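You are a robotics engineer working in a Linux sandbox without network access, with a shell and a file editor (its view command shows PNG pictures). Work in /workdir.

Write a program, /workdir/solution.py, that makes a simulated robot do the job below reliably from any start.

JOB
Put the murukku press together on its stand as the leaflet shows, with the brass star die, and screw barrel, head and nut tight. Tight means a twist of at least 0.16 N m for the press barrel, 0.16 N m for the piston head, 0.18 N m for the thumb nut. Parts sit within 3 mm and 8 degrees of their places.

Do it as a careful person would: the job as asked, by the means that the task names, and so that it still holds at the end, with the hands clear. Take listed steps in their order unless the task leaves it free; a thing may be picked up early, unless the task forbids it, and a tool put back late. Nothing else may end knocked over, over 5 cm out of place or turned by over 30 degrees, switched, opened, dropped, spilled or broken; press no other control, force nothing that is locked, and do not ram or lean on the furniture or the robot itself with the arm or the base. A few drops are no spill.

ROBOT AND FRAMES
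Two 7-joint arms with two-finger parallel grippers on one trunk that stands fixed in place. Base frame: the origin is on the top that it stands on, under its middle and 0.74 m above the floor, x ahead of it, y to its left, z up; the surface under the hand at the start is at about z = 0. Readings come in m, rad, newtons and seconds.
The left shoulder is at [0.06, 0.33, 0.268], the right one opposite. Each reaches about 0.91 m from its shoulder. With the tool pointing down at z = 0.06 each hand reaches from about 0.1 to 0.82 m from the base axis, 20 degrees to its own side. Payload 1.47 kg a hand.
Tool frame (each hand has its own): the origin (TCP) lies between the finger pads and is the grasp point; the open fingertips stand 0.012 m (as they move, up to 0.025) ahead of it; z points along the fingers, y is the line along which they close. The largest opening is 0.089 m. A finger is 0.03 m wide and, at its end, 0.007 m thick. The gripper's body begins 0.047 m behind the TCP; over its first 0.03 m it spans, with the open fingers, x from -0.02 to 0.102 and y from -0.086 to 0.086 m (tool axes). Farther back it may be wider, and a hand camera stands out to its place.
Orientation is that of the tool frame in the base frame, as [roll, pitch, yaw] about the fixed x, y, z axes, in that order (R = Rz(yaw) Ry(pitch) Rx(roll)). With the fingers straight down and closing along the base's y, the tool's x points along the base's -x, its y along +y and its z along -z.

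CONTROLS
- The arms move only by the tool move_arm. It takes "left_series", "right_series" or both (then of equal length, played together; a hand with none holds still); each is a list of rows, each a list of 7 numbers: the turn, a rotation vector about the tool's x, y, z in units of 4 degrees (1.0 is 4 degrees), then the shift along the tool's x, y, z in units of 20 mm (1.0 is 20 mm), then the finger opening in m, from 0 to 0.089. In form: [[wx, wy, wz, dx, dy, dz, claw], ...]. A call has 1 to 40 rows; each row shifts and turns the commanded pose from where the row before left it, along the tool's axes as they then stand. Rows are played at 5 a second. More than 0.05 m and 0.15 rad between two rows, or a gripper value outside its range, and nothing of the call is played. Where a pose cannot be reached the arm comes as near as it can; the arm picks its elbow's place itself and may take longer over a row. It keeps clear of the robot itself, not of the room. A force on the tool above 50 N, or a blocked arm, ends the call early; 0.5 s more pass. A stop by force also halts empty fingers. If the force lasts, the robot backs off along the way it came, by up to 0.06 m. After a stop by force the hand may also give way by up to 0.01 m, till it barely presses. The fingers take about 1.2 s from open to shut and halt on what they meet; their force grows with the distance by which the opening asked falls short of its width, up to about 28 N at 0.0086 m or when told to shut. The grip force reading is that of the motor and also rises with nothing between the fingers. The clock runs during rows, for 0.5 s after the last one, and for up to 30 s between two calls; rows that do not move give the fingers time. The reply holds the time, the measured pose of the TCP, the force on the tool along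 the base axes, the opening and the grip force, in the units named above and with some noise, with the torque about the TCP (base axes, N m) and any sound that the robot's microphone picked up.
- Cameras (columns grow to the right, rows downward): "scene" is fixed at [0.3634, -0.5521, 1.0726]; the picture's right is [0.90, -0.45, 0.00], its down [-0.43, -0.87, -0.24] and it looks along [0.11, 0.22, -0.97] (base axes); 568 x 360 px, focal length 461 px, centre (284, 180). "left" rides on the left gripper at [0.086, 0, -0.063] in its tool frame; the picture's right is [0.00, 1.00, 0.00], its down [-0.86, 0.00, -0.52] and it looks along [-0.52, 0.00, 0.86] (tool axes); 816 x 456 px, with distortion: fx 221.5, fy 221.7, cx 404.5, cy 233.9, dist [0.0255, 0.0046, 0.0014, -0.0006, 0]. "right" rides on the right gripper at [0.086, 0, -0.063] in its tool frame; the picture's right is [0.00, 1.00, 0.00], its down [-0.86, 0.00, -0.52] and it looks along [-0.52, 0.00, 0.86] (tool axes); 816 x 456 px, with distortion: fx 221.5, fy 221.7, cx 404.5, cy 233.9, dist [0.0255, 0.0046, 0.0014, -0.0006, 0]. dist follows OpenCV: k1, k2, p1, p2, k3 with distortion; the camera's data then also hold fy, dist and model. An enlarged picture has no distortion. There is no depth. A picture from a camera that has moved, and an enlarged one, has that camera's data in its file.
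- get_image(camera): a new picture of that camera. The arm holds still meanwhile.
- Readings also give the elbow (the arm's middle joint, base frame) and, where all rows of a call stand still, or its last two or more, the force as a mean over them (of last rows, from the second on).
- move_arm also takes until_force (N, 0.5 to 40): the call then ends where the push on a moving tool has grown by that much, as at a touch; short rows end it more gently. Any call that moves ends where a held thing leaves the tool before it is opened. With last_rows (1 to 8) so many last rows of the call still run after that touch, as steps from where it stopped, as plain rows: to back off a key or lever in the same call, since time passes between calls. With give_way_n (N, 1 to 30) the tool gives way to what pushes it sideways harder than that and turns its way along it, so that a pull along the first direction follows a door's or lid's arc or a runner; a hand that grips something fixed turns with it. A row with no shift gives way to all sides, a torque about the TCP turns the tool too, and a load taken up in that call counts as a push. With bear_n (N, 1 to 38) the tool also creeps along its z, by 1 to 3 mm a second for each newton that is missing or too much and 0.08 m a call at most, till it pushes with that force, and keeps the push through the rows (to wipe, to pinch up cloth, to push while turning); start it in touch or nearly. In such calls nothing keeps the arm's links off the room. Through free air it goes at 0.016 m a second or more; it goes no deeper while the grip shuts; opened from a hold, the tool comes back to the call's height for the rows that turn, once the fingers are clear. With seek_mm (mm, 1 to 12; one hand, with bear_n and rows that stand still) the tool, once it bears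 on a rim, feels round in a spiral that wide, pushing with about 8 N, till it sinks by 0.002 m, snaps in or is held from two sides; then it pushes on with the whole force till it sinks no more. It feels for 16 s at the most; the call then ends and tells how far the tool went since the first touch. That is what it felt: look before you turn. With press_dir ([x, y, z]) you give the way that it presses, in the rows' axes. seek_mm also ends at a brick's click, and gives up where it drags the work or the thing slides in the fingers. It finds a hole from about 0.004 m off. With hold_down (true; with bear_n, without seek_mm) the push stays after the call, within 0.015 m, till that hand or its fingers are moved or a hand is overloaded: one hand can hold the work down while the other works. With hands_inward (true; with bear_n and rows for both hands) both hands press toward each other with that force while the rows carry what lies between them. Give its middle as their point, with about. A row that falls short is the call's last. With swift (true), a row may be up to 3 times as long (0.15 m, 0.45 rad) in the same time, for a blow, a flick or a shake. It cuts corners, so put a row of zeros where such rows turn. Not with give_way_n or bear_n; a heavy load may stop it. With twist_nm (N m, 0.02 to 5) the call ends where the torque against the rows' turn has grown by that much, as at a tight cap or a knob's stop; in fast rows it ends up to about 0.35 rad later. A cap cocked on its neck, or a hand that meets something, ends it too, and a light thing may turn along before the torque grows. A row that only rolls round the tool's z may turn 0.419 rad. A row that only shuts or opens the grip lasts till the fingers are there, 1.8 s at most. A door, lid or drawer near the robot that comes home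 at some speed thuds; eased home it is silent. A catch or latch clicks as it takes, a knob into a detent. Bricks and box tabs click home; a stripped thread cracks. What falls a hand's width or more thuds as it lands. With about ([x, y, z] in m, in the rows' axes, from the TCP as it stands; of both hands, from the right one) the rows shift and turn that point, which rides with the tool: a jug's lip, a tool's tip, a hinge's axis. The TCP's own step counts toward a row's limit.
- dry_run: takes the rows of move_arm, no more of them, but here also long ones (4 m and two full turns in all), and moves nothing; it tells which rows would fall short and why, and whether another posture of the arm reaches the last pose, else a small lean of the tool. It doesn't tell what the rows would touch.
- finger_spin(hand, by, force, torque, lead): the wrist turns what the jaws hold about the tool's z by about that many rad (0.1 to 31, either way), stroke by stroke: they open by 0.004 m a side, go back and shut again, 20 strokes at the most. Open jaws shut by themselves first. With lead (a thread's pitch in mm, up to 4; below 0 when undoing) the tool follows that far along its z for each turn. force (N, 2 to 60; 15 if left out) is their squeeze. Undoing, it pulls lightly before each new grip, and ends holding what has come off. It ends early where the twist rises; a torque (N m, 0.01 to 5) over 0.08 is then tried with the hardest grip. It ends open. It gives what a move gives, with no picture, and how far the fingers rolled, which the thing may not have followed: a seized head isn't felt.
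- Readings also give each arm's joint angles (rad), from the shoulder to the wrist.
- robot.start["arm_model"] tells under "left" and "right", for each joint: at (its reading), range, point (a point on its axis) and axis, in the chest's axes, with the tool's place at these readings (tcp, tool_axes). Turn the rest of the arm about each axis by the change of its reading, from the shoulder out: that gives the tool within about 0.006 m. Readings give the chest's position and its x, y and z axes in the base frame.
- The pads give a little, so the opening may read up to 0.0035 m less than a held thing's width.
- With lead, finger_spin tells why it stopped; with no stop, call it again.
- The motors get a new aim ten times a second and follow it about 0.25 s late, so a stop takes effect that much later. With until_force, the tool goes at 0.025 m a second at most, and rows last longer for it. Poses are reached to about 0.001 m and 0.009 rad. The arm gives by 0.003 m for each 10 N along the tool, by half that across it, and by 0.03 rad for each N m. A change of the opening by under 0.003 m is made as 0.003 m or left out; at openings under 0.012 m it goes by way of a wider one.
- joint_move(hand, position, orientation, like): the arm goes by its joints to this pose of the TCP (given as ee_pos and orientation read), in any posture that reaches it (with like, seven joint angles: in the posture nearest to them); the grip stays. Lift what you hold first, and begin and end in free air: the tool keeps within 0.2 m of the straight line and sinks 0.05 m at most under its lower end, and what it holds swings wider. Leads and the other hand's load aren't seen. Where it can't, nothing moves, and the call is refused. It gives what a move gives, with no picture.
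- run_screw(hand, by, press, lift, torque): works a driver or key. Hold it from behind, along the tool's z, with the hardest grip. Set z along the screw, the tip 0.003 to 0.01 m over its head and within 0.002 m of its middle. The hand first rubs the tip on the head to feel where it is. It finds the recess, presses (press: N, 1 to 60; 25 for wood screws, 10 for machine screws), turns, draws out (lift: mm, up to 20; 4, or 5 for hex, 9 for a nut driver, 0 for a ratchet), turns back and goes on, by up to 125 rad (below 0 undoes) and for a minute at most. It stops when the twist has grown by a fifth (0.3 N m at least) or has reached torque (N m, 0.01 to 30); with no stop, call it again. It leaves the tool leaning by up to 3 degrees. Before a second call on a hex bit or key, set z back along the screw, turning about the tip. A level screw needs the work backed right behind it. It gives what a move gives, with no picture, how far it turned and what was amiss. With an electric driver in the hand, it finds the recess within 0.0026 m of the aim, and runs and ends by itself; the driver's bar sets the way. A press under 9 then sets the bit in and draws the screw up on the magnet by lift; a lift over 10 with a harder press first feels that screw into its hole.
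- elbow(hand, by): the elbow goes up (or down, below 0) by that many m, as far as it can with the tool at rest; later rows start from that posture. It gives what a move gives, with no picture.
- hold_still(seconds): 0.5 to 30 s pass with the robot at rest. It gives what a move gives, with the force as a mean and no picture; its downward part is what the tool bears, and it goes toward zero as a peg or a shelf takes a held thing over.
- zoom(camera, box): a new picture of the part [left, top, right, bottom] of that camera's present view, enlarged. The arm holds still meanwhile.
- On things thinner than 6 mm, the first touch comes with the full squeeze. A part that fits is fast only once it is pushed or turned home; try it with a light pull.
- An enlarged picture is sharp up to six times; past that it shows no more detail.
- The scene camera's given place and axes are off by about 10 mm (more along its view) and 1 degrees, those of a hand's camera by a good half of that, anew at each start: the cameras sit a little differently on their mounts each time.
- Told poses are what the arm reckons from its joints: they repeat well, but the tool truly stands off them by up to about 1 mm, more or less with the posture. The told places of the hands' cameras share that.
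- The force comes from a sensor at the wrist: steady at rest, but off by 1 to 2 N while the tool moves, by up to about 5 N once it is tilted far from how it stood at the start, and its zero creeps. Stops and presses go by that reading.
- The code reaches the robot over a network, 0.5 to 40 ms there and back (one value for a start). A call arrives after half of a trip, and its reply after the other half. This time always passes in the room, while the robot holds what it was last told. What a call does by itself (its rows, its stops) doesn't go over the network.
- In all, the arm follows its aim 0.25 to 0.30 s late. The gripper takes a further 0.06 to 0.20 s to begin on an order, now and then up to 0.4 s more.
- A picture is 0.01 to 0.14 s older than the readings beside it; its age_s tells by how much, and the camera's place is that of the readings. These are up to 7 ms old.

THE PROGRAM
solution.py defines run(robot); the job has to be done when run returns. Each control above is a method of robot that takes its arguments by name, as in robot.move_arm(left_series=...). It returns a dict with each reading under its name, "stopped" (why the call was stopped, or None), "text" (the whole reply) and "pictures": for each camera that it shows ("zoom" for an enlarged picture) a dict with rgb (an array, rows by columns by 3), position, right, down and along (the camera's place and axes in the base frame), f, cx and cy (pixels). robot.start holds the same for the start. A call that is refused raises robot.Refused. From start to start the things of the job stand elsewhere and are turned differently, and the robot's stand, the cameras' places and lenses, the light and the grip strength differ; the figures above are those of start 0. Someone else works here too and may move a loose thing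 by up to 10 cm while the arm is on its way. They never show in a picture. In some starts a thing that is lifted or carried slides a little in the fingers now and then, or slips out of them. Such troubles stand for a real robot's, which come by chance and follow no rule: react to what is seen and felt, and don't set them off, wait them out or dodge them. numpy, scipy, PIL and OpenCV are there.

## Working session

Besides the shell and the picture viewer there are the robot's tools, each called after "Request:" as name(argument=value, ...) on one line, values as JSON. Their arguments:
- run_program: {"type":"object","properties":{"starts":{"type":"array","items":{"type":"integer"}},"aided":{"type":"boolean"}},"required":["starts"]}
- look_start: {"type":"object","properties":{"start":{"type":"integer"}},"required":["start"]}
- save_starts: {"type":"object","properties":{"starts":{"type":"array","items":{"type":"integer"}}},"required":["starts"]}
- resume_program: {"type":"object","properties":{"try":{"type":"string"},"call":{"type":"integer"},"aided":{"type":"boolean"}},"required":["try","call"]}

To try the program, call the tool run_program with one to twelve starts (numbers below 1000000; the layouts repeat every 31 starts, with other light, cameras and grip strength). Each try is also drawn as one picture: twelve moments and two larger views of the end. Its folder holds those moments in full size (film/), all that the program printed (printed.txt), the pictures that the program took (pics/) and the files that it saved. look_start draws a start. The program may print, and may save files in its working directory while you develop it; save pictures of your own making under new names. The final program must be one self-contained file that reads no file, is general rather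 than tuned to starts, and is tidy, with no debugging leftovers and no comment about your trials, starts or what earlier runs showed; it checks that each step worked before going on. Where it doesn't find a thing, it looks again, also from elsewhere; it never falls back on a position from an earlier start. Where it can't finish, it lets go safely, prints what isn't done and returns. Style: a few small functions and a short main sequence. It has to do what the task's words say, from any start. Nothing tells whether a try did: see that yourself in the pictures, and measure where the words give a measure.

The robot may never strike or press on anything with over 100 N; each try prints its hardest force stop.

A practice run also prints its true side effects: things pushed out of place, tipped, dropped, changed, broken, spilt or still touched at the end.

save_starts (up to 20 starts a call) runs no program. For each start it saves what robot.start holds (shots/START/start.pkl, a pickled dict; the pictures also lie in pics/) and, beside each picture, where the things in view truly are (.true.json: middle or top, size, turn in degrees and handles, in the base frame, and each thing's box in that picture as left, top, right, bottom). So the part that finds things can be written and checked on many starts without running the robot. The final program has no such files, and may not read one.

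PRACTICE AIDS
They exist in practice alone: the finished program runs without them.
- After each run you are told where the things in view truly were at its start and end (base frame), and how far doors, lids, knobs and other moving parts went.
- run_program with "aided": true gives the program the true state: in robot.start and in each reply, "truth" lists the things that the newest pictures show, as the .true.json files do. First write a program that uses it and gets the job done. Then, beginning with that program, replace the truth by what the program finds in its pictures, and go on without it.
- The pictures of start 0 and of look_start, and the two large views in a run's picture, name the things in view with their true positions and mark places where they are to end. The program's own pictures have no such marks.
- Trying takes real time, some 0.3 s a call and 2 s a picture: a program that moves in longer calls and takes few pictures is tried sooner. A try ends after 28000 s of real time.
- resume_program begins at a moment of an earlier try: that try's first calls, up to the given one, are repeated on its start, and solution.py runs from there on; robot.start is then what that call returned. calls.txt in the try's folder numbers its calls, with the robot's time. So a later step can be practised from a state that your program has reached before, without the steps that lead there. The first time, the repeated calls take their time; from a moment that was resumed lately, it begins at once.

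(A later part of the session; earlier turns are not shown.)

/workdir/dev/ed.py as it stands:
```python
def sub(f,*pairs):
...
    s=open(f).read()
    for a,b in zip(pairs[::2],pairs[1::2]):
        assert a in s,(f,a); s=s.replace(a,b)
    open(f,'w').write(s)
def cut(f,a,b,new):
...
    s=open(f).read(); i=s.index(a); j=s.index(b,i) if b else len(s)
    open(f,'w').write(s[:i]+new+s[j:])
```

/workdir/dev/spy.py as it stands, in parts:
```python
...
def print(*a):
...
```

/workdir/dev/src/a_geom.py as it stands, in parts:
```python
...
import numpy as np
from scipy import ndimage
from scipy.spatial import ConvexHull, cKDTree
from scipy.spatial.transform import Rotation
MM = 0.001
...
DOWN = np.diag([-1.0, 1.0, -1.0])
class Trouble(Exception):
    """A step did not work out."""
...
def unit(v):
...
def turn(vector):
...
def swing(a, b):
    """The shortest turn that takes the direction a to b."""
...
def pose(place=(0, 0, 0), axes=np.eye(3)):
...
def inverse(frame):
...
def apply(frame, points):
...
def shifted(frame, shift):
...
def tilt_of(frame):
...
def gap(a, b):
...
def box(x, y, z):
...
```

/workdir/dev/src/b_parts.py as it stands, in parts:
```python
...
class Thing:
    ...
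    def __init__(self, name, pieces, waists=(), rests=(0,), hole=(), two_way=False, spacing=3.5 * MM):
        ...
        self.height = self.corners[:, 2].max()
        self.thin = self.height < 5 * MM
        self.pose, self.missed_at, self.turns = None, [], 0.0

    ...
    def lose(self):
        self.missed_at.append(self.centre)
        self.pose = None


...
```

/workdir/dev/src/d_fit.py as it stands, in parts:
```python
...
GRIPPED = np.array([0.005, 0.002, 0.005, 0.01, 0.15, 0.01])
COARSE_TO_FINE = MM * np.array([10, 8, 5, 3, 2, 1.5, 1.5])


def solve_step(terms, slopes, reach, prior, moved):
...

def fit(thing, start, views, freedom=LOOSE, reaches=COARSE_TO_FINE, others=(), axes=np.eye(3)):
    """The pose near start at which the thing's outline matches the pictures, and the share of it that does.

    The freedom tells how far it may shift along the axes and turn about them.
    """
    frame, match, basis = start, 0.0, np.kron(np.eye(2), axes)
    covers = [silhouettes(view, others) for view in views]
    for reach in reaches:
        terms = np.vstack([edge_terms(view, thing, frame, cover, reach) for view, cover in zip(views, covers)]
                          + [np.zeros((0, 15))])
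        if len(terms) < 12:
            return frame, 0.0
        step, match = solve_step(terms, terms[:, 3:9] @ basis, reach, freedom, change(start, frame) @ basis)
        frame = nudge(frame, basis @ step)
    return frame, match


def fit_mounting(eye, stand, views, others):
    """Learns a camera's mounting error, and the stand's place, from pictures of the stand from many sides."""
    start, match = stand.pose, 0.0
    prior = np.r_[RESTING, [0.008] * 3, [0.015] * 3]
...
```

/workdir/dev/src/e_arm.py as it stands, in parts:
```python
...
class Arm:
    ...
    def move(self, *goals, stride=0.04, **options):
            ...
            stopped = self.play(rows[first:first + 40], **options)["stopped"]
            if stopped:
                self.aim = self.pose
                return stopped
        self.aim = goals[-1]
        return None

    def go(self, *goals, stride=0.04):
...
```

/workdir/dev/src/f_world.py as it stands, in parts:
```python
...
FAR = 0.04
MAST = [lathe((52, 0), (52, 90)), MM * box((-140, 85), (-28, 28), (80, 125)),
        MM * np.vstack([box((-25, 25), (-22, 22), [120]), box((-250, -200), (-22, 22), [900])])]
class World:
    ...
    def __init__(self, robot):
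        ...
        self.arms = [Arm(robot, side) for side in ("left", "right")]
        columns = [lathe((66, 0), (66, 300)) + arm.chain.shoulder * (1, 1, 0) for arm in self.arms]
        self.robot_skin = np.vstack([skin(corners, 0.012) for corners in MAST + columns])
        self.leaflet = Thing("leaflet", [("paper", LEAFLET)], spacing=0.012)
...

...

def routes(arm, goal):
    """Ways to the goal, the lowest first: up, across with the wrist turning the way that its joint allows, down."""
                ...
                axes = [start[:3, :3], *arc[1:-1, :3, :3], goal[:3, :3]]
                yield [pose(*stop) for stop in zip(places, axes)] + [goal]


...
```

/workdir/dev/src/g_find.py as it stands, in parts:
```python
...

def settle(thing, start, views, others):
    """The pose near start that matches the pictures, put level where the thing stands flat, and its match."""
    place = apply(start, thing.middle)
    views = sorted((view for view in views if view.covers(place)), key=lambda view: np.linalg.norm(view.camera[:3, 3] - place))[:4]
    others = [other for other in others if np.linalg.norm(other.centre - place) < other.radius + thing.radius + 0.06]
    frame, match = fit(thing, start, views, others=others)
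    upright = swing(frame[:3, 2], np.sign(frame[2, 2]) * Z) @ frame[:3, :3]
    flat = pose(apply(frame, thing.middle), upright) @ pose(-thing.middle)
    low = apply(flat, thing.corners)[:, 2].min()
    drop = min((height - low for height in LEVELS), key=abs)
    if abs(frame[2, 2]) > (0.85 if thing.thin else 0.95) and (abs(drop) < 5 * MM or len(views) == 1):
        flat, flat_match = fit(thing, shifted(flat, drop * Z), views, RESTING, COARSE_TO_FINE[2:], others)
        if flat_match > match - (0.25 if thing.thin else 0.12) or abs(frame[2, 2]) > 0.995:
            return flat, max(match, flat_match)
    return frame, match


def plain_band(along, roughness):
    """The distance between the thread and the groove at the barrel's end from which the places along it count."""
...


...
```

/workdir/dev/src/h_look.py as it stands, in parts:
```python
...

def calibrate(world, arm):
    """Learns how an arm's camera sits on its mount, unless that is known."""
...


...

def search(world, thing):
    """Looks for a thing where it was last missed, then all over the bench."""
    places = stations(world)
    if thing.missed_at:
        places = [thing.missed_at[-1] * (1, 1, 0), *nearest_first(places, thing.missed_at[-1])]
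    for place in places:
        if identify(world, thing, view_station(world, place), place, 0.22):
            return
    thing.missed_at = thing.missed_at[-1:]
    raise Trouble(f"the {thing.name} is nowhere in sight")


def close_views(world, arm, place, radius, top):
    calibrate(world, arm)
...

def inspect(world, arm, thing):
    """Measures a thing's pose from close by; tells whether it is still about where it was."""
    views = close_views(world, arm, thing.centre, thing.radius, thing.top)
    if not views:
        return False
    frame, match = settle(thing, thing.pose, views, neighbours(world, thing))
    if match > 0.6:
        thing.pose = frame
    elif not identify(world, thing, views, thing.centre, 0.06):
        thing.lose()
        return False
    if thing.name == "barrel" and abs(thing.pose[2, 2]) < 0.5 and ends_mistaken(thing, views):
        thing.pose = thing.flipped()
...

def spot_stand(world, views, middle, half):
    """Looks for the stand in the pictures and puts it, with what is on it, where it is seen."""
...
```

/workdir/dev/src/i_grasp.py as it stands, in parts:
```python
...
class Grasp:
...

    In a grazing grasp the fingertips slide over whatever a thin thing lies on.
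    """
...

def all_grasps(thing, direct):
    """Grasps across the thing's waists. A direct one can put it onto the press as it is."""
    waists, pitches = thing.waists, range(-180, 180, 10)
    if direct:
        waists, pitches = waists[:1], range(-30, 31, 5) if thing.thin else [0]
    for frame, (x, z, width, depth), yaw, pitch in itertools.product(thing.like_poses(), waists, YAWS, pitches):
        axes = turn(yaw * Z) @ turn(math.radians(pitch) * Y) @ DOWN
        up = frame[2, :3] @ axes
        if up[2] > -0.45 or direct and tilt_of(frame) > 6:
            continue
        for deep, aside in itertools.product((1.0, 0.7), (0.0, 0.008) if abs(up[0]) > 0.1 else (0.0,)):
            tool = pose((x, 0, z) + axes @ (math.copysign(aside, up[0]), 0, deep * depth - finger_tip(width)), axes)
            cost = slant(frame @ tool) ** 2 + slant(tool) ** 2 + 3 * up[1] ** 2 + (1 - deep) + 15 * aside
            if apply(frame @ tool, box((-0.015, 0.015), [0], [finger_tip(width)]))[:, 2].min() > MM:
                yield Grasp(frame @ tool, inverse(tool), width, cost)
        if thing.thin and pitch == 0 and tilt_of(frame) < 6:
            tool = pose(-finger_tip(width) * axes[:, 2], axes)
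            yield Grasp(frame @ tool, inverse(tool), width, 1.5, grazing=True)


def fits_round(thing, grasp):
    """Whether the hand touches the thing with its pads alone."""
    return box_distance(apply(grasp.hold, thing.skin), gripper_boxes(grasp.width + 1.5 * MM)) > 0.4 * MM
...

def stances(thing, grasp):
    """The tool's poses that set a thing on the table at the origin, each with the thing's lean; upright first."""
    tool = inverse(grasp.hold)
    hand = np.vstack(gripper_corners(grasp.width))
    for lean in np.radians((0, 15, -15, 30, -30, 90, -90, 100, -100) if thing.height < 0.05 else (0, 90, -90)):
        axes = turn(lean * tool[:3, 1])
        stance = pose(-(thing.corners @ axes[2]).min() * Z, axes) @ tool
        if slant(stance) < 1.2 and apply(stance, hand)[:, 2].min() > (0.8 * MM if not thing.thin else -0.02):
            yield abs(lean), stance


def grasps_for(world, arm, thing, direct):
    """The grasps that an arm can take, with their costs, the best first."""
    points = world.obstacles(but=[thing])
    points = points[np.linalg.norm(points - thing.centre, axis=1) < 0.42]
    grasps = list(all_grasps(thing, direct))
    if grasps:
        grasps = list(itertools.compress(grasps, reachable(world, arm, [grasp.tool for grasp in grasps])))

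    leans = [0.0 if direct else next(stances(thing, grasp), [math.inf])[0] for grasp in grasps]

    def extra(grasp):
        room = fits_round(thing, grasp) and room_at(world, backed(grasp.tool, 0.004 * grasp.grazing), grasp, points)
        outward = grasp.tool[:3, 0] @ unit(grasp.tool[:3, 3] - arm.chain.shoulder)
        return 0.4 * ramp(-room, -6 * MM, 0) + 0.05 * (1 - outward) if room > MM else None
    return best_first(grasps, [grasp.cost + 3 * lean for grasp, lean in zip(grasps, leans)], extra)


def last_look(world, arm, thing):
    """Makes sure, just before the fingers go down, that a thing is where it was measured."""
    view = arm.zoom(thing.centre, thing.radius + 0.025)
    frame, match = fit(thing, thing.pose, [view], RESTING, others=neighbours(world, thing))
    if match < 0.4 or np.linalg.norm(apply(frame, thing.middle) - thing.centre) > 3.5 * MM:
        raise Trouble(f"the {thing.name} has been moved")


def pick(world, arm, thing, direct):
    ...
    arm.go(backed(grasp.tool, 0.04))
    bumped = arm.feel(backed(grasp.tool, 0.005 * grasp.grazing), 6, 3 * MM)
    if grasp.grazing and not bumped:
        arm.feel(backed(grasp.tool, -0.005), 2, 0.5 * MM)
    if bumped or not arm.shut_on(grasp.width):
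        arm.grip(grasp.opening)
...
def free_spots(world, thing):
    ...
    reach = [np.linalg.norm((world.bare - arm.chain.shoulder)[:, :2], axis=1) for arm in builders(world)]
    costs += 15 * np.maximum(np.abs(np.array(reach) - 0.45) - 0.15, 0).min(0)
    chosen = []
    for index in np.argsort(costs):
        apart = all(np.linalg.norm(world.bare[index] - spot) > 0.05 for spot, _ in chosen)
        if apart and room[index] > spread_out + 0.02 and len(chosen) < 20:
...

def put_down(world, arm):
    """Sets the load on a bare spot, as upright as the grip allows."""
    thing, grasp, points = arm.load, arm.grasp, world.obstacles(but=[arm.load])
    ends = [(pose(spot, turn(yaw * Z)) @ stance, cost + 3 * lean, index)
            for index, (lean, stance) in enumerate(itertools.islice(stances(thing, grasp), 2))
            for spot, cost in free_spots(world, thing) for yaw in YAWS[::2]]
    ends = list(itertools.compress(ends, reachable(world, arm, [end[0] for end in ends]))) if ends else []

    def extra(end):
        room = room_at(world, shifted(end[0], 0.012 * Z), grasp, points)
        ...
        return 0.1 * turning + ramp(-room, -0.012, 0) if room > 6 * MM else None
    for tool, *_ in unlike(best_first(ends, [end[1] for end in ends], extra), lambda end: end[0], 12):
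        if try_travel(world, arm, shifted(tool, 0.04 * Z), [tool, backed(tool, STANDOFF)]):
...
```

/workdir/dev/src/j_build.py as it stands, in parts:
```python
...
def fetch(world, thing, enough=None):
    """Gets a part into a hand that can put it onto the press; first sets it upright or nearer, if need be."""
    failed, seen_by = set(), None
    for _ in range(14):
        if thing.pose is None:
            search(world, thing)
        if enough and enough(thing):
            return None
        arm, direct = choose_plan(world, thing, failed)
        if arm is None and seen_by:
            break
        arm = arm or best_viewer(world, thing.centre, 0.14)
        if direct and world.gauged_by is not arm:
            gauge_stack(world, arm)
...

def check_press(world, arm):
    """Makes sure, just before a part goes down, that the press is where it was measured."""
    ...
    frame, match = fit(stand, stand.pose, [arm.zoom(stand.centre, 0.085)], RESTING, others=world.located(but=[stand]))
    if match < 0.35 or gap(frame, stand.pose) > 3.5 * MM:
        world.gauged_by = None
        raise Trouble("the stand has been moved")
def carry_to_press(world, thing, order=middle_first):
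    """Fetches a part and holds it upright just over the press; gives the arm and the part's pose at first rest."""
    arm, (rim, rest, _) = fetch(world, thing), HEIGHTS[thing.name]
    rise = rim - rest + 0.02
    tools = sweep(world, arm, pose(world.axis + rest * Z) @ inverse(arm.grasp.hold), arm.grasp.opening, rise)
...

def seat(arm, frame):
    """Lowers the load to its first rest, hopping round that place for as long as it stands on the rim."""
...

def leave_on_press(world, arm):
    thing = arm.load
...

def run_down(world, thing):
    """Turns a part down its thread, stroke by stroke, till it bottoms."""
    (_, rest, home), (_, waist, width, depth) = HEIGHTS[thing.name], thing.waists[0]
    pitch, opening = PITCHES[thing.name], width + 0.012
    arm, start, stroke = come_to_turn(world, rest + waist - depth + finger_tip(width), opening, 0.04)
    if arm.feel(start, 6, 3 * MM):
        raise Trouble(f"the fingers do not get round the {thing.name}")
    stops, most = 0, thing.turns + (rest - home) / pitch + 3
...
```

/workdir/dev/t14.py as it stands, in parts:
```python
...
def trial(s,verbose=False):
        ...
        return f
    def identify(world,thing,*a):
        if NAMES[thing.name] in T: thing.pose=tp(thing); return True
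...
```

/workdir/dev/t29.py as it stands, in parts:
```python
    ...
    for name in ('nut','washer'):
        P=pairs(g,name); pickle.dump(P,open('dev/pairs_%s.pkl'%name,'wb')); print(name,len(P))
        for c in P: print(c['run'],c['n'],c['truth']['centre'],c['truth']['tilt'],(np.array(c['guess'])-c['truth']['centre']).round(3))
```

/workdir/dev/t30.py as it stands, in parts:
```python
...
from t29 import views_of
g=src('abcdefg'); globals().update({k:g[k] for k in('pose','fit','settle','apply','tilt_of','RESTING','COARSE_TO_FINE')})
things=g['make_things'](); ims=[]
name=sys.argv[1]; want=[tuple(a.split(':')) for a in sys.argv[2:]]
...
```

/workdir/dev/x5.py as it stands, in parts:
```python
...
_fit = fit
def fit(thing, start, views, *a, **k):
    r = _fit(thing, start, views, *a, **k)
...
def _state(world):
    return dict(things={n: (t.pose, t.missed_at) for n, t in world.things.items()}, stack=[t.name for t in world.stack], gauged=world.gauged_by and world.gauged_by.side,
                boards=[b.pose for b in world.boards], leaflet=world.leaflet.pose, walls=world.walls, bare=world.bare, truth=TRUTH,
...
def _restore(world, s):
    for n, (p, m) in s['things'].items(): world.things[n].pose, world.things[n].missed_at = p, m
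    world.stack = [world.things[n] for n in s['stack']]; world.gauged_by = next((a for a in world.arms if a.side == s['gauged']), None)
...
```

View /workdir/dev/o.png

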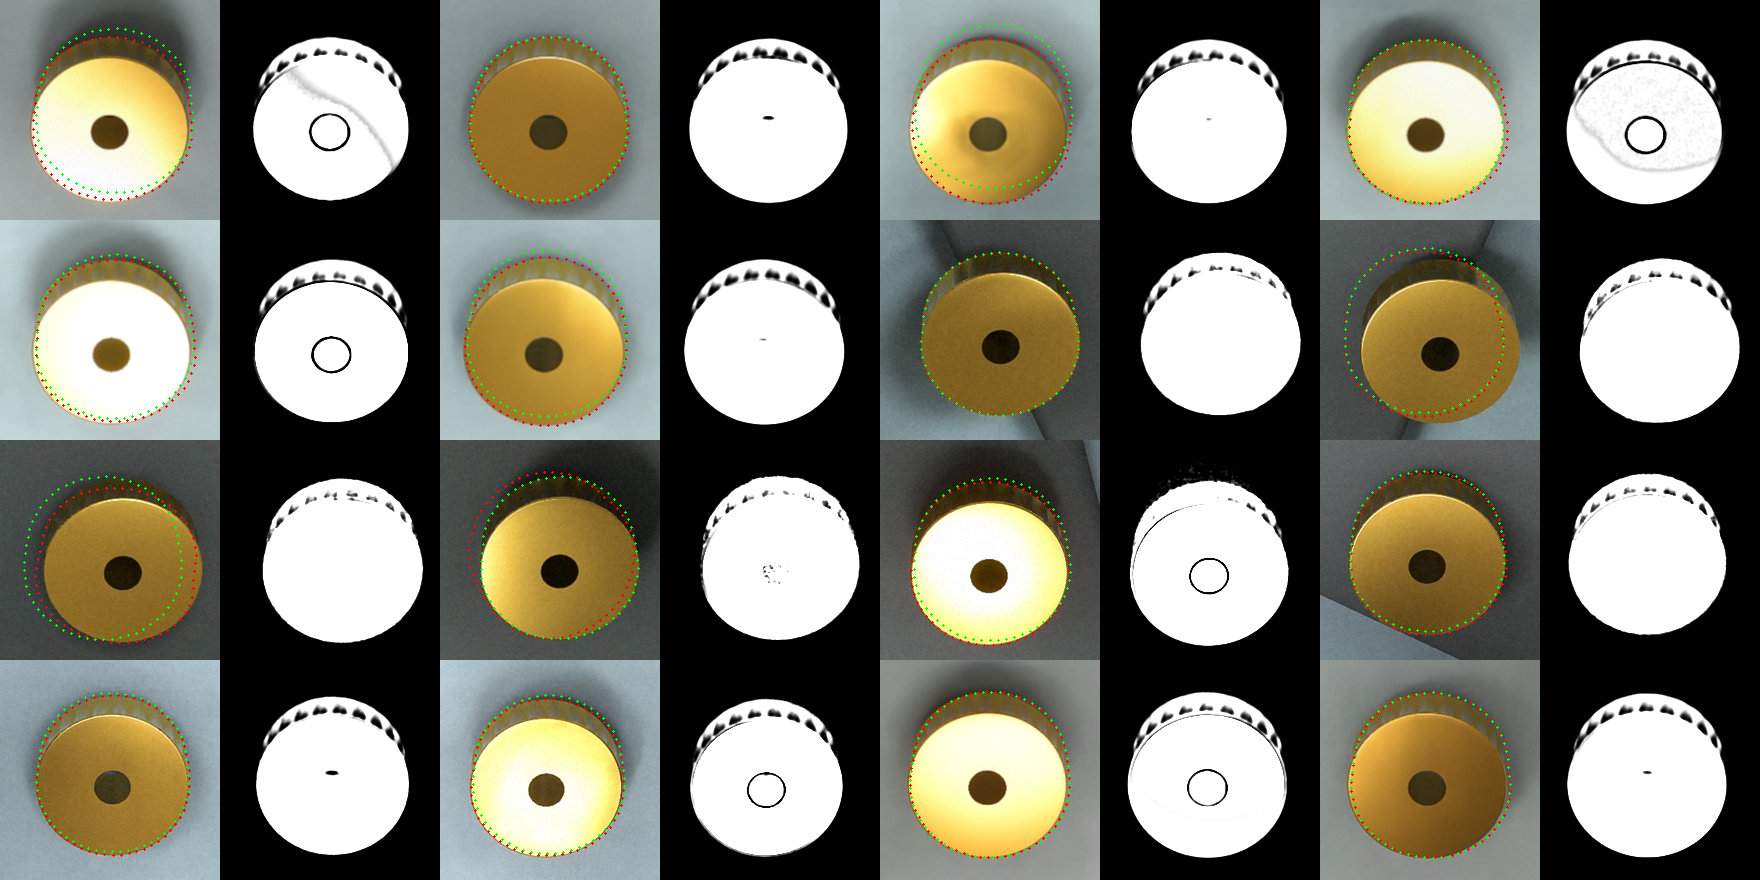

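```bash
cd /workdir; rm -rf dev/src_v2; cp -r dev/src dev/src_v2; cat > dev/t31.py <<'E'
import sys,time; sys.path.insert(0,'/workdir/dev')
from util import *
from t29 import views_of, pairs, NAMES
g=src('abcdefg'); globals().update({k:g[k] for k in('pose','fit','settle','apply','tilt_of','RESTING','COARSE_TO_FINE','turn')})
things=g['make_things'](); rng=np.random.default_rng(0)
for name in sys.argv[1:]:
    f='dev/pairs_%s.pkl'%name.replace(' ','')
    if not os.path.exists(f): pickle.dump(pairs(g,name),open(f,'wb'))
    E=[];M=[];bad=[]
    for c in pickle.load(open(f,'rb')):
        T=c['truth']
        if T['tilt']>1 or np.linalg.norm(np.array(c['guess'])-T['centre'])>0.03: continue
        V=views_of(g,c); t=things[name]; start=pose(np.array(T['centre'])-t.middle+rng.normal(0,0.001,3))
        fr,m=settle(t,start,V,[]); e=apply(fr,t.middle)-T['centre']; E.append(np.linalg.norm(e[:2])); M.append(m)
        if tilt_of(fr)>0.1 or abs(e[2])>0.002 or m<0.7: bad.append('%s:%d m%.2f t%.0f dz%.1f'%(c['run'],c['n'],m,tilt_of(fr),e[2]*1e3))
    print(name,len(E),'xy rms %.2f max %.2f  match mean %.2f min %.2f'%(1e3*np.sqrt(np.mean(np.square(E))),1e3*max(E),np.mean(M),min(M)),bad)
E
python dev/t31.py nut washer ring "star die" head barrel
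python - <<'E'
import sys; sys.path.insert(0,'dev')
from ed import *
sub('a_geom','from scipy import ndimage\n','from scipy import linalg, ndimage\n')
cut('d_fit','def fit(thing, start','def fit_mounting','''def fit(thing, start, views, freedom=LOOSE, reaches=COARSE_TO_FINE, others=(), axes=np.eye(3)):
    """The pose near start at which the thing's outline matches the pictures, and the share of it that does.

    The freedom tells how far it may shift along the axes and turn about them. Each picture may be a little off.
    """
    frame, match, basis, drifts = start, 0.0, np.kron(np.eye(2), axes), np.zeros((len(views), 3))
    covers, prior = [silhouettes(view, others) for view in views], np.r_[freedom, np.full(drifts.size, DRIFT / 2)]
    for reach in reaches:
        shares = [edge_terms(view, thing, shifted(frame, drift), cover, reach)
                  for view, drift, cover in zip(views, drifts, covers)]
        if sum(map(len, shares)) < 12:
            return frame, math.nan
        terms, own = np.vstack(shares), linalg.block_diag(*(share[:, 3:6] for share in shares))
        moved = np.r_[change(start, frame) @ basis, drifts.ravel()]
        step, match = solve_step(terms, np.c_[terms[:, 3:9] @ basis, own], reach, prior, moved)
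        frame, drifts = nudge(frame, basis @ step[:6]), drifts + step[6:].reshape(-1, 3)
    return frame, match * (1 - 0.6 * ramp(np.linalg.norm(drifts, axis=1).mean(), 0.7 * DRIFT, 2 * DRIFT))


''')
sub('d_fit','COARSE_TO_FINE = MM * np.array([10, 8, 5, 3, 2, 1.5, 1.5])\n','COARSE_TO_FINE = MM * np.array([10, 8, 5, 3, 2, 1.5, 1.5])\nDRIFT = 2 * MM\n')
E
grep -n "def cut" -A8 dev/ed.py; python dev/t31.py nut washer ring "star die" head barrel
```

```text
nut 32 xy rms 1.16 max 2.57  match mean 0.93 min 0.62 ['031_start18:414 m0.62 t0 dz0.0', '031_start3:550 m0.97 t8 dz2.2', '031_start3:571 m0.98 t7 dz2.0', '031_start3:592 m0.76 t10 dz1.9', '032_start0:883 m0.90 t8 dz2.7', '032_start18:396 m0.63 t0 dz0.0', '032_start18:442 m0.64 t0 dz0.0']
washer 35 xy rms 1.24 max 2.97  match mean 0.94 min 0.77 ['025_start22:125 m1.00 t9 dz2.6']
ring 33 xy rms 1.18 max 2.34  match mean 0.89 min 0.69 ['032_start11:135 m0.69 t0 dz-0.0']
star die 37 xy rms 0.83 max 1.49  match mean 0.99 min 0.90 []
head 19 xy rms 1.09 max 1.60  match mean 0.80 min 0.71 []
barrel 13 xy rms 1.04 max 1.59  match mean 0.80 min 0.77 []
7:def cut(f,a,b,new):
8-    f=f if '/' in f else '/workdir/dev/src/'+f.replace('.py','')+'.py'
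9-    s=open(f).read(); i=s.index(a); j=s.index(b,i) if b else len(s)
10-    open(f,'w').write(s[:i]+new+s[j:])
nut 32 xy rms 0.82 max 1.34  match mean 0.98 min 0.77 []
washer 35 xy rms 1.11 max 2.09  match mean 0.99 min 0.90 []
ring 33 xy rms 1.07 max 1.97  match mean 0.91 min 0.73 []
star die 37 xy rms 0.84 max 1.35  match mean 0.99 min 0.90 []
head 19 xy rms 1.07 max 1.53  match mean 0.87 min 0.76 []
barrel 13 xy rms 0.96 max 1.74  match mean 0.80 min 0.78 []
```

```bash
cd /workdir; python - <<'E'
import sys; sys.path.insert(0,'dev')
from ed import *
sub('d_fit','if sum(map(len, shares)) < 12:','if sum(map(len, shares)) < 24:')
sub('d_fit','''    """The pose near start at which the thing's outline matches the pictures, and the share of it that does.

    The freedom tells how far it may shift along the axes and turn about them. Each picture may be a little off.
''','''    """The pose near start at which the thing's outline matches the pictures, and the share of it that does.

    The freedom tells how far it may shift along the axes and turn about them. Each picture may be a little off.
    The share is NaN if too little of the outline is in sight.
''')
# parts
sub('b_parts','self.pose, self.missed_at, self.turns = None, [], 0.0','self.pose, self.lost_at, self.mirages, self.turns = None, None, [], 0.0')
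sub('b_parts','''        self.missed_at.append(self.centre)
        self.pose = None
''','''        self.lost_at, self.pose = self.centre, None
''')
sub('b_parts','''        self.thin = self.height < 5 * MM
''','''        self.thin, self.tall = self.height < 5 * MM, self.height > 0.05
''')
# arm
sub('e_arm','''            if stopped:
                self.aim = self.pose
                return stopped
        self.aim = goals[-1]
        return None
''','''            if stopped:
                self.aim = self.pose
                return stopped
        self.aim = goals[-1] if self.off(goals[-1]) < 3 * MM else self.pose
        return None
''')
# world
sub('f_world','''        columns = [lathe((66, 0), (66, 300)) + arm.chain.shoulder * (1, 1, 0) for arm in self.arms]
''','''        columns = [corners + arm.chain.shoulder * (1, 1, 0) for arm in self.arms for corners in COLUMN]
''')
sub('f_world','''MAST = [''','''COLUMN = [lathe((66, 0), (66, 200)), lathe((66, 160), (90, 200), (90, 360))]
MAST = [''')
sub('f_world','''def routes(arm, goal):''','''def within_reach(arm, frame):
    """The pose, drawn toward the shoulder as far as the arm needs it."""
    wrist = frame[:3, 3] - 0.27 * frame[:3, 2] - arm.chain.shoulder
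    excess = np.linalg.norm(wrist[:2]) - math.sqrt(max(0.67 ** 2 - wrist[2] ** 2, 0.01))
    return shifted(frame, -max(excess, 0) * unit(wrist * (1, 1, 0)))


def routes(arm, goal):''')
sub('f_world','''                yield [pose(*stop) for stop in zip(places, axes)] + [goal]
''','''                stops = [pose(*stop) for stop in zip(places, axes)]
                yield [within_reach(arm, stop) if height else stop for stop in stops] + [goal]
''')
# find
cut('g_find','def settle(','def plain_band','''def settle(thing, start, views, others):
    """The pose near start that matches the pictures, put level where the thing stands flat, and its match."""
    place = apply(start, thing.middle)
    views = sorted((view for view in views if view.covers(place)), key=lambda view: gap(view.camera, start))[:4]
    others = [other for other in others if np.linalg.norm(other.centre - place) < other.radius + thing.radius + 0.06]
    frame, match = fit(thing, start, views, others=others)
    upright = swing(frame[:3, 2], np.sign(frame[2, 2]) * Z) @ frame[:3, :3]
    flat = pose(apply(frame, thing.middle), upright) @ pose(-thing.middle)
    low = apply(flat, thing.corners)[:, 2].min()
    drop = min((height - low for height in LEVELS), key=abs)
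    if abs(frame[2, 2]) > (0.95 if thing.tall else 0.85) and (abs(drop) < 6 * MM or len(views) == 1):
        flat, flat_match = fit(thing, shifted(flat, drop * Z), views, RESTING, COARSE_TO_FINE[2:], others)
        if flat_match > match - 0.12 or abs(frame[2, 2]) > 0.995:
            return flat, flat_match + 0.1
    return frame, match


''')
s=open('dev/src/g_find.py').read()
s+='''

def top_mistaken(nut, views):
    """Whether a level nut is the other way up: on its back, its dark hole stands above the knurled wheel."""
    lead, hole = 0.0, np.vstack([circle(radius * MM, count=16) for radius in (1.5, 2, 2.5)])
    for view in views:
        frame = fit(nut, nut.pose, [view], RESTING, COARSE_TO_FINE[3:])[0]
        face, light = apply(frame, 9.25 * MM * Z) + 4.75 * MM * Z, logs(view.rgb)[..., 1]
        for sign, rise in ((1, 0.0), (-1, 4.5 * MM)):
            lead += sign * ndimage.map_coordinates(light, view.project(face + rise * Z + hole)[0].T[::-1], order=1).mean()
    return lead * nut.pose[2, 2] > 0


def mistaken(thing, views):
    """Whether a thing that has the same outline both ways has been taken the wrong way round."""
    if thing.name == "barrel":
        return abs(thing.pose[2, 2]) < 0.5 and ends_mistaken(thing, views)
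    return thing.name == "nut" and abs(thing.pose[2, 2]) > 0.99 and top_mistaken(thing, views)
'''
open('dev/src/g_find.py','w').write(s)
# look
cut('h_look','def identify(','def calibrate','''def identify(world, thing, views, middle, half, shunned=()):
    """Looks for a thing in the pictures, within a square; notes its pose and tells whether it was found."""
    others, places = neighbours(world, thing), world.on_bench(grid(middle, half, thing.radius / 5))
    best = GOOD_MATCH
    for start in proposals(thing, views, places, others) + ([] if thing.pose is None else [thing.pose]):
        frame, match = settle(thing, start, views, others)
        centre = apply(frame, thing.middle)
        match -= 0.3 * sum(np.linalg.norm(centre - place) < 0.015 for place in shunned)
        match -= 0.3 * ramp(np.linalg.norm(centre - middle), 0.45, 0.7)
        match -= 0.3 * ramp(np.abs(apply(frame, thing.corners)[:, 2].min() - LEVELS).min(), 4 * MM, 10 * MM)
        if match > best and sum(view.covers(centre) for view in views) > 1:
            thing.pose, best = frame, match
    return best > GOOD_MATCH


''')
cut('h_look','def search(','def close_views','''def search(world, thing):
    """Looks for a thing where it was lost, then all over the bench; shuns what was mistaken for it before."""
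    places = stations(world)
    if thing.lost_at is not None:
        places = [thing.lost_at * (1, 1, 0), *nearest_first(places, thing.lost_at)]
    for place in places:
        if identify(world, thing, view_station(world, place), place, 0.22, thing.mirages):
            return
    thing.mirages = []
    raise Trouble(f"the {thing.name} is nowhere in sight")


''')
cut('h_look','def inspect(','def spot_stand','''def inspect(world, arm, thing):
    """Measures a thing's pose from close by; tells whether it is still about where it was."""
    views = close_views(world, arm, thing.centre, thing.radius, thing.top)
    if views and not identify(world, thing, views, thing.centre, 0.06):
        thing.mirages.append(thing.centre)
        thing.lose()
    elif views and mistaken(thing, views):
        thing.pose = thing.flipped()
    return bool(views) and thing.pose is not None


''')
# grasp
sub('i_grasp','In a grazing grasp the fingertips slide over whatever a thin thing lies on.','In a grazing grasp a corner of each fingertip slides over whatever a low thing lies on.')
cut('i_grasp','def all_grasps(','def fits_round','''def all_grasps(thing, direct):
    """Grasps across the thing's waists. A direct one can put it onto the press as it is."""
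    waists, pitches = thing.waists, range(-180, 180, 10)
    if direct:
        waists, pitches = waists[:1], range(-30, 31, 5) if thing.thin else [0] * (tilt_of(thing.pose) < 6)
    for frame, (x, z, width, depth), yaw, pitch in itertools.product(thing.like_poses(), waists, YAWS, pitches):
        axes = turn(yaw * Z) @ turn(math.radians(pitch) * Y) @ DOWN
        up = frame[2, :3] @ axes
        if up[2] > -0.45:
            continue
        cost = slant(frame @ pose(axes=axes)) ** 2 + slant(axes) ** 2 + 3 * up[1] ** 2
        for deep, aside in itertools.product((1.0, 0.7), (0.0, 0.008) if abs(up[0]) > 0.1 else (0.0,)):
            tool = pose((x, 0, z) + axes @ (math.copysign(aside, up[0]), 0, deep * depth - finger_tip(width)), axes)
            if apply(frame @ tool, box((-0.015, 0.015), [0], [finger_tip(width)]))[:, 2].min() > MM:
                yield Grasp(frame @ tool, inverse(tool), width, cost + (1 - deep) + 15 * aside)
        if thing.height < 0.02 and abs(frame[2, 2]) > 0.999 and abs(up[0]) > 0.4:
            ground = (frame[2, 2] < 0) * thing.height * Z
            tool = pose(ground + axes @ (math.copysign(0.012, up[0]), 0, -finger_tip(width)), axes)
            yield Grasp(frame @ tool, inverse(tool), width, cost + 0.7, grazing=True)


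''')
cut('i_grasp','def stances(','def last_look','''def stances(thing, grasp):
    """Costs and poses of the tool that set a thing on the table at the origin; a small one may fall a little."""
    tool, hand = inverse(grasp.hold), np.vstack(gripper_corners(grasp.width))
    options = []
    for lean in np.radians((0, 90, -90) if thing.tall else range(-100, 101, 10)):
        axes = turn(lean * tool[:3, 1])
        stance = pose(-(thing.corners @ axes[2]).min() * Z, axes) @ tool
        if slant(stance) < 1.23:
            fall = max(0, 0.8 * MM - apply(stance, hand)[:, 2].min())
            if fall <= (0 if thing.tall else 0.02):
                options.append((3 * abs(lean) + 60 * fall, shifted(stance, fall * Z)))
    return sorted(options, key=lambda option: option[0])


def grasps_for(world, arm, thing, direct):
    """The grasps that an arm can take, with their costs, the best first."""
    points = world.obstacles(but=[thing])
    points = points[np.linalg.norm(points - thing.centre, axis=1) < 0.42]
    grasps = list(all_grasps(thing, direct))
    if grasps:
        grasps = list(itertools.compress(grasps, reachable(world, arm, [grasp.tool for grasp in grasps])))

    def least(grasp):
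        return 3 * max(0, slant(inverse(grasp.hold)) - 1.23)

    def extra(grasp):
        tool = shifted(grasp.tool, 0.005 * grasp.grazing * Z)
        room = fits_round(thing, grasp) and room_at(world, tool, grasp, points)
        if room > MM and (ends := [(0.0,)] if direct else stances(thing, grasp)):
            outward = tool[:3, 0] @ unit(tool[:3, 3] - arm.chain.shoulder)
            return ends[0][0] - least(grasp) + 0.4 * ramp(-room, -6 * MM, 0) + 0.05 * (1 - outward)
        return None
    return best_first(grasps, [grasp.cost + least(grasp) for grasp in grasps], extra)


''')
sub('i_grasp','> 3.5 * MM:\n        raise Trouble(f"the {thing.name} has been moved")','> 5 * MM:\n        raise Trouble(f"the {thing.name} has been moved")')
sub('i_grasp','''    bumped = arm.feel(backed(grasp.tool, 0.005 * grasp.grazing), 6, 3 * MM)
    if grasp.grazing and not bumped:
        arm.feel(backed(grasp.tool, -0.005), 2, 0.5 * MM)
''','''    bumped = arm.feel(shifted(grasp.tool, 0.007 * grasp.grazing * Z), 6, 3 * MM)
    if grasp.grazing and not bumped:
        arm.feel(shifted(grasp.tool, -0.005 * Z), 2, 0.5 * MM)
''')
sub('i_grasp','''    costs += 15 * np.maximum(np.abs(np.array(reach) - 0.45) - 0.15, 0).min(0)
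''','''    costs += 15 * np.maximum(np.abs(np.array(reach) - 0.45) - 0.15, 0).min(0)
    costs += 10 * np.maximum(0.17 - cKDTree(world.robot_skin[:, :2]).query(world.bare[:, :2])[0], 0)
    costs += 10 * np.maximum(0.18 - world.bare[:, 0], 0)
''')
cut('i_grasp','def put_down(','    def extra(end)','''def put_down(world, arm):
    """Sets the load on a bare spot, as upright as the grip allows; if that is lying, it points another way."""
    thing, grasp, points = arm.load, arm.grasp, world.obstacles(but=[arm.load])
    ends = [(tool := pose(spot, turn(yaw * Z)) @ stance, cost + more + (tool @ grasp.hold)[:2, 2] @ thing.pose[:2, 2])
            for more, stance in stances(thing, grasp)[:4] for spot, cost in free_spots(world, thing) for yaw in YAWS[::2]]
    ends = list(itertools.compress(ends, reachable(world, arm, [end[0] for end in ends]))) if ends else []

''')
sub('i_grasp','for tool, *_ in unlike(','for tool, _ in unlike(')
# build
sub('j_build','''    """Gets a part into a hand that can put it onto the press; first sets it upright or nearer, if need be."""
    failed, seen_by = set(), None
    for _ in range(14):
        if thing.pose is None:
            search(world, thing)
        if enough and enough(thing):
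            return None
        arm, direct = choose_plan(world, thing, failed)
''','''    """Gets a part into a hand that can put it onto the press; first sets it upright or nearer, if need be.

    Given a test for what is enough, it only sets the part down anew till that is met.
    """
    failed, seen_by = set(), None
    for _ in range(18):
        if thing.pose is None:
            search(world, thing)
        if enough and enough(thing):
            return None
        arm, direct = choose_plan(world, thing, failed | {(arm, True) for arm in world.arms if enough})
''')
sub('j_build','''def check_press(world, arm):''','''def clear_press(world, but):
    """Moves aside the loose parts that lie across the stand."""
    def is_clear(part):
        return np.linalg.norm((apply(part.pose, part.skin) - world.axis)[:, :2], axis=1).min() > 0.05
    for part in world.located(but=[but, *world.stack]):
        if part.name in HEIGHTS:
            fetch(world, part, enough=is_clear)


def check_press(world, arm):''')
sub('j_build','''    arm, (rim, rest, _) = fetch(world, thing), HEIGHTS[thing.name]
''','''    clear_press(world, thing)
    arm, (rim, rest, _) = fetch(world, thing), HEIGHTS[thing.name]
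''')
cut('j_build','def seat(','def leave_on_press','''def seat(world, arm, frame):
    """Lowers the load to its first rest, hopping round that place for as long as it stands on the rim."""
    rim, rest, home = HEIGHTS[arm.load.name]
    touch_rim(arm, frame)
    tool, end = frame @ inverse(arm.grasp.hold), max(home, rest - 0.01) - rest - 0.004
    for hop in HOPS[:19] if arm.load.tall else HOPS:
        raised = shifted(arm.aim, 3 * MM * Z)
        arm.go(raised, shifted(tool, hop + (raised[2, 3] - tool[2, 3]) * Z))
        if not arm.feel(shifted(tool, hop + max(rim - rest - 0.005, end) * Z), 2, 0.4 * MM):
            arm.feel(shifted(tool, hop + end * Z), 3)
        if not arm.holds(arm.grasp.width):
            raise Trouble(f"the {arm.load.name} has slipped")
        if foot_height(arm) < rest + min(3 * MM, (rim - rest) / 2):
            return
    world.gauged_by = None
    raise Trouble(f"the {arm.load.name} does not go into its place")


''')
s=open('dev/src/j_build.py').read().replace('    seat(arm, frame)','    seat(world, arm, frame)'); open('dev/src/j_build.py','w').write(s)
sub('j_build','''    run_down(world, thing)
    if not (tighten_nut if thing.name == "nut" else tighten_under_palm)(world, thing):
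        raise Trouble(f"the {thing.name} does not come tight")
''','''    try:
        run_down(world, thing)
        if not (tighten_nut if thing.name == "nut" else tighten_under_palm)(world, thing):
            raise Trouble(f"the {thing.name} does not come tight")
    finally:
        world.gauged_by = None
''')
E
sed -i 's/t.missed_at) for n/t.lost_at) for n/; s/world.things\[n\].pose, world.things\[n\].missed_at = p, m/world.things[n].pose = p/' dev/x5.py; grep -n missed_at dev/src/*.py dev/x5.py dev/mock.py dev/t14.py; cat dev/mock.py dev/t14.py
```

```text
"""Kinematic stand-in for the robot: no physics, no pictures."""
from util import *
class Mock:
    class Refused(Exception): pass
    def __init__(s, g, start):
        s.g=g; s.start=load(start); s.t=0; s.calls=0; s.pics=0; s.dry=0; s.dryfail=0
        R=g['Rotation']; chest=g['pose'](s.start['chest position'],np.transpose(s.start['chest axes']))
        s.ch={k:g['Chain'](s.start['arm_model'][k],chest) for k in('left','right')}
        s.P={k:g['pose'](s.start[k+'_ee_pos'],R.from_euler('xyz',s.start[k+'_orientation']).as_matrix()) for k in s.ch}
        s.q={k:np.array(s.start[k+'_joint angles']) for k in s.ch}; s.w={k:0.089 for k in s.ch}
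        s.mount={k:g['inverse'](s.P[k])@g['pose'](p['position'],np.c_[p['right'],p['down'],p['along']]) for k,p in s.start['pictures'].items() if k in s.ch}
        s.held={}; s.track=[]
    def ik(s,side,q,G):
        g=s.g; ch=s.ch[side]; q=q.copy()
        for _ in range(30):
            F,pv,ax=ch.forward(q[None]); F,pv,ax=F[0],pv[0],ax[0]
            m=np.r_[G[:3,3]-F[:3,3],0.2*g['turn_vector'](G[:3,:3]@F[:3,:3].T)]
            if np.linalg.norm(m)<2e-4: return q,True
            J=np.c_[np.cross(ax,F[:3,3]-pv),0.2*ax]; W=J*np.array([1,1,.2,1,.5,1,1])[:,None]
            st=W@np.linalg.solve(J.T@W+2e-4*np.eye(6),m)
            N=np.eye(7)-W@np.linalg.solve(J.T@W+2e-4*np.eye(6),J.T)
            q=np.clip(q+st/max(1,abs(st).max()/.4)+N@(np.array([0,0,-.15,0,0,0,0])*q),ch.limits[:,0]+.02,ch.limits[:,1]-.02)
        return q,np.linalg.norm(m)<2e-3
    def body(s,side,q,P):
        pv=s.ch[side].forward(q[None])[1][0]
        return np.vstack([np.linspace(pv[1],pv[3],6),np.linspace(pv[3],pv[5],6),np.linspace(P[:3,3],s.g['apply'](P,[0,0,-.3]),6)])
    def sim(s,side,rows,long=False):
        g=s.g; P=s.P[side].copy(); q=s.q[side]; why=None; o='left' if side=='right' else 'right'; B=s.body(o,s.q[o],s.P[o]); path=[]
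        if not 1<=len(rows)<=40: raise s.Refused('rows %d'%len(rows))
        for i,r in enumerate(rows):
            w=np.radians(4)*np.array(r[:3]); d=0.02*np.array(r[3:6])
            if not long and (np.linalg.norm(d)>.05 or (np.linalg.norm(w)>.15 and (np.linalg.norm(w[:2])>1e-3 or abs(w[2])>.419))): raise s.Refused('long row')
            n=int(max(1,np.ceil(np.linalg.norm(d)/.05),np.ceil(np.linalg.norm(w)/.3)))
            for k in range(1,n+1):
                Q=P@g['pose'](d*k/n,g['turn'](w*k/n)); q,ok=s.ik(side,q,Q)
                if not ok: why=why or 'limits row %d q=%s'%(i,q.round(1))
                A=s.body(side,q,Q)
                if np.linalg.norm(A[:,None]-B,axis=2).min()<0.06: why=why or 'other arm'
                path.append((Q,q))
            P=Q
        return P,q,why,path
    def reply(s,**k):
        r=dict(stopped=None,text='',time=s.t,pictures={})
        for a in s.ch:
            r.update({a+'_ee_pos':s.P[a][:3,3].copy(),a+'_orientation':s.g['Rotation'].from_matrix(s.P[a][:3,:3]).as_euler('xyz'),a+'_joint angles':s.q[a],a+'_gripper_width':s.w[a],a+'_gripper_force':0,a+'_ft_force':np.zeros(3),a+'_torque':np.zeros(3)})
        r.update(k); s.calls+=1; return r
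    def move_arm(s,**k):
        side='left' if 'left_series' in k else 'right'; rows=k[side+'_series']
        P,q,why,path=s.sim(side,rows)
        if why: print('   MOCK falls short',side,why,P[:3,3])
        s.track+=[(side,)+p for p in path]
        s.P[side],s.q[side]=P,q; s.w[side]=max(rows[-1][6],s.held.get(side,0)); s.t+=.2*len(rows)+.5
        return s.reply()
    def dry_run(s,**k):
        side='left' if 'left_series' in k else 'right'; why=s.sim(side,k[side+'_series'],True)[2]; s.dry+=1; s.dryfail+=bool(why)
        return s.reply(text='would fall short '+why if why else 'ok')
    def hold_still(s,seconds): s.t+=seconds; return s.reply()
    def pic(s,camera):
        p=dict(s.start['pictures'][camera]); s.pics+=1; p['rgb']=p['rgb'][:8,:8]; p.pop('dist',0)
        if camera in s.ch:
            C=s.P[camera]@s.mount[camera]; p.update(position=C[:3,3],right=C[:3,0],down=C[:3,1],along=C[:3,2])
        return p
    def get_image(s,camera): return s.reply(pictures={camera:s.pic(camera)})
    def zoom(s,camera,box): return s.reply(pictures={'zoom':s.pic(camera)})
"""Planning check of the whole job on the kinematic mock, perception replaced by truth."""
from mock import *
import time, traceback
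def trial(s,verbose=False):
    g=src('abcdefghijk'); G=type('G',(),g); pose,turn,Z,X,Y,apply=g['pose'],g['turn'],g['Z'],g['X'],g['Y'],g['apply']
    T=true(s); robot=Mock(g,s); out=[]
    for d in glob.glob('/workdir/runs/02[35]_start%d'%s): T=dict(pickle.load(open(d+'/shots.pkl','rb'))[-1]['truth'],**T)
    def tp(thing):
        t=T[NAMES[thing.name]]; R=turn(np.radians(t['yaw'])*Z)@turn(np.radians(t['tilt'])*X)
        f=pose(t['centre'],R)@pose(-thing.middle); low=apply(f,thing.corners)[:,2].min()
        if t['tilt']<3 or low<0: f[2,3]+=min((h-low for h in g['LEVELS']),key=abs)
        if thing.name=='barrel' and FLIP: f=f@pose(.095*Z,turn(np.pi*X))
        return f
    def identify(world,thing,*a):
        if NAMES[thing.name] in T: thing.pose=tp(thing); return True
    def spot(world,*a): world.stack[0].pose=tp(world.stack[0]); return True
    def map_table(world,views):
        for b,n in zip(world.boards,('die board','crank board')): b.pose=pose(T[n]['centre'][:2]+[0],turn(np.radians(T[n]['yaw'])*Z)) if n in T else None
        world.bare=world.on_bench(apply(world.leaflet.pose,g['box'](np.arange(-.55,.55,.01),np.arange(-.42,-.1,.01),[0])))
    g.update(identify=identify,spot_stand=spot,map_table=map_table,settle=lambda th,st,v,o:(st,1.0),fit=lambda th,st,*a,**k:(st,1.0),fit_mounting=lambda *a:1.0,fit_stack=lambda w,v:(w.stack[0].pose[:3,3].copy(),)*2)
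    g['ends_mistaken']=lambda *a:False; g['check_thread']=lambda *a:None
    A=g['Arm']; bp=g['best_place']; g['best_place']=lambda v,m,f,st,an:(f[0],1) if st==0 else bp(v,m,f,st,an)
    def feel(self,goal,force=4,stride=.001):
        who=sys._getframe(1).f_code.co_name
        up=0 if force==6 else {'seat':.004,'touch_rim':.008,'feel_top':.008,'drop_die':.006,'tighten_under_palm':.005,'put_down':.012,'pick':.005}.get(who,0)
        self.move(g['shifted'](goal,up*Z),stride=.01); return up>0
    def shut_on(self,width): self.claw=0.0; robot.held[self.side]=width; self.grip(0); return True
    grip0=A.grip
    def grip(self,claw):
        if claw>0: robot.held[self.side]=0
        grip0(self,claw)
    roll0=A.roll
    def roll(self,angle,step=.41,wait=0,**o):
        roll0(self,angle,step,wait,**o); return 'twist_nm' in o
    A.feel,A.shut_on,A.grip,A.roll=feel,shut_on,grip,roll
    def wrap(name,show):
        f=g[name]
        def w(*a,**k):
            r=f(*a,**k); out.append(show(r,*a))
            if verbose: print(out[-1])
            return r
        g[name]=w
    wrap('pick',lambda r,w,a,t,d:'%s%s%s%s'%(t.name[:2],a.side[0].upper(),'' if d else '*','(%.0f)'%np.degrees(g['slant'](a.aim)) if r else '!'))
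    wrap('come_to_turn',lambda r,*a:'s%.1f'%r[2]); wrap('stop_steadying',lambda r,w,h:'help(%.0f%s)'%(np.degrees(g['slant'](h.aim)),'u' if h.aim[2,0]>0 else 'd'))
    g['print']=lambda *a:out.append('['+a[0]+']') if 'put together' not in a[0] else None
    if os.environ.get('STEPS'): g['STEPS']=g['STEPS'][:int(os.environ['STEPS'])]
    if HOOK: HOOK(g,robot)
    t0=time.time()
    try: g['run'](robot)
    except Exception: traceback.print_exc()
    print(s,' '.join(out),'t=%.0f calls %d pics %d dry %d/%d cpu %.0f'%(robot.t,robot.calls,robot.pics,robot.dryfail,robot.dry,time.time()-t0),flush=True)
HOOK=None; FLIP=bool(os.environ.get('FLIP'))
if __name__=='__main__':
  for s in map(int,sys.argv[1:]): trial(s)
```

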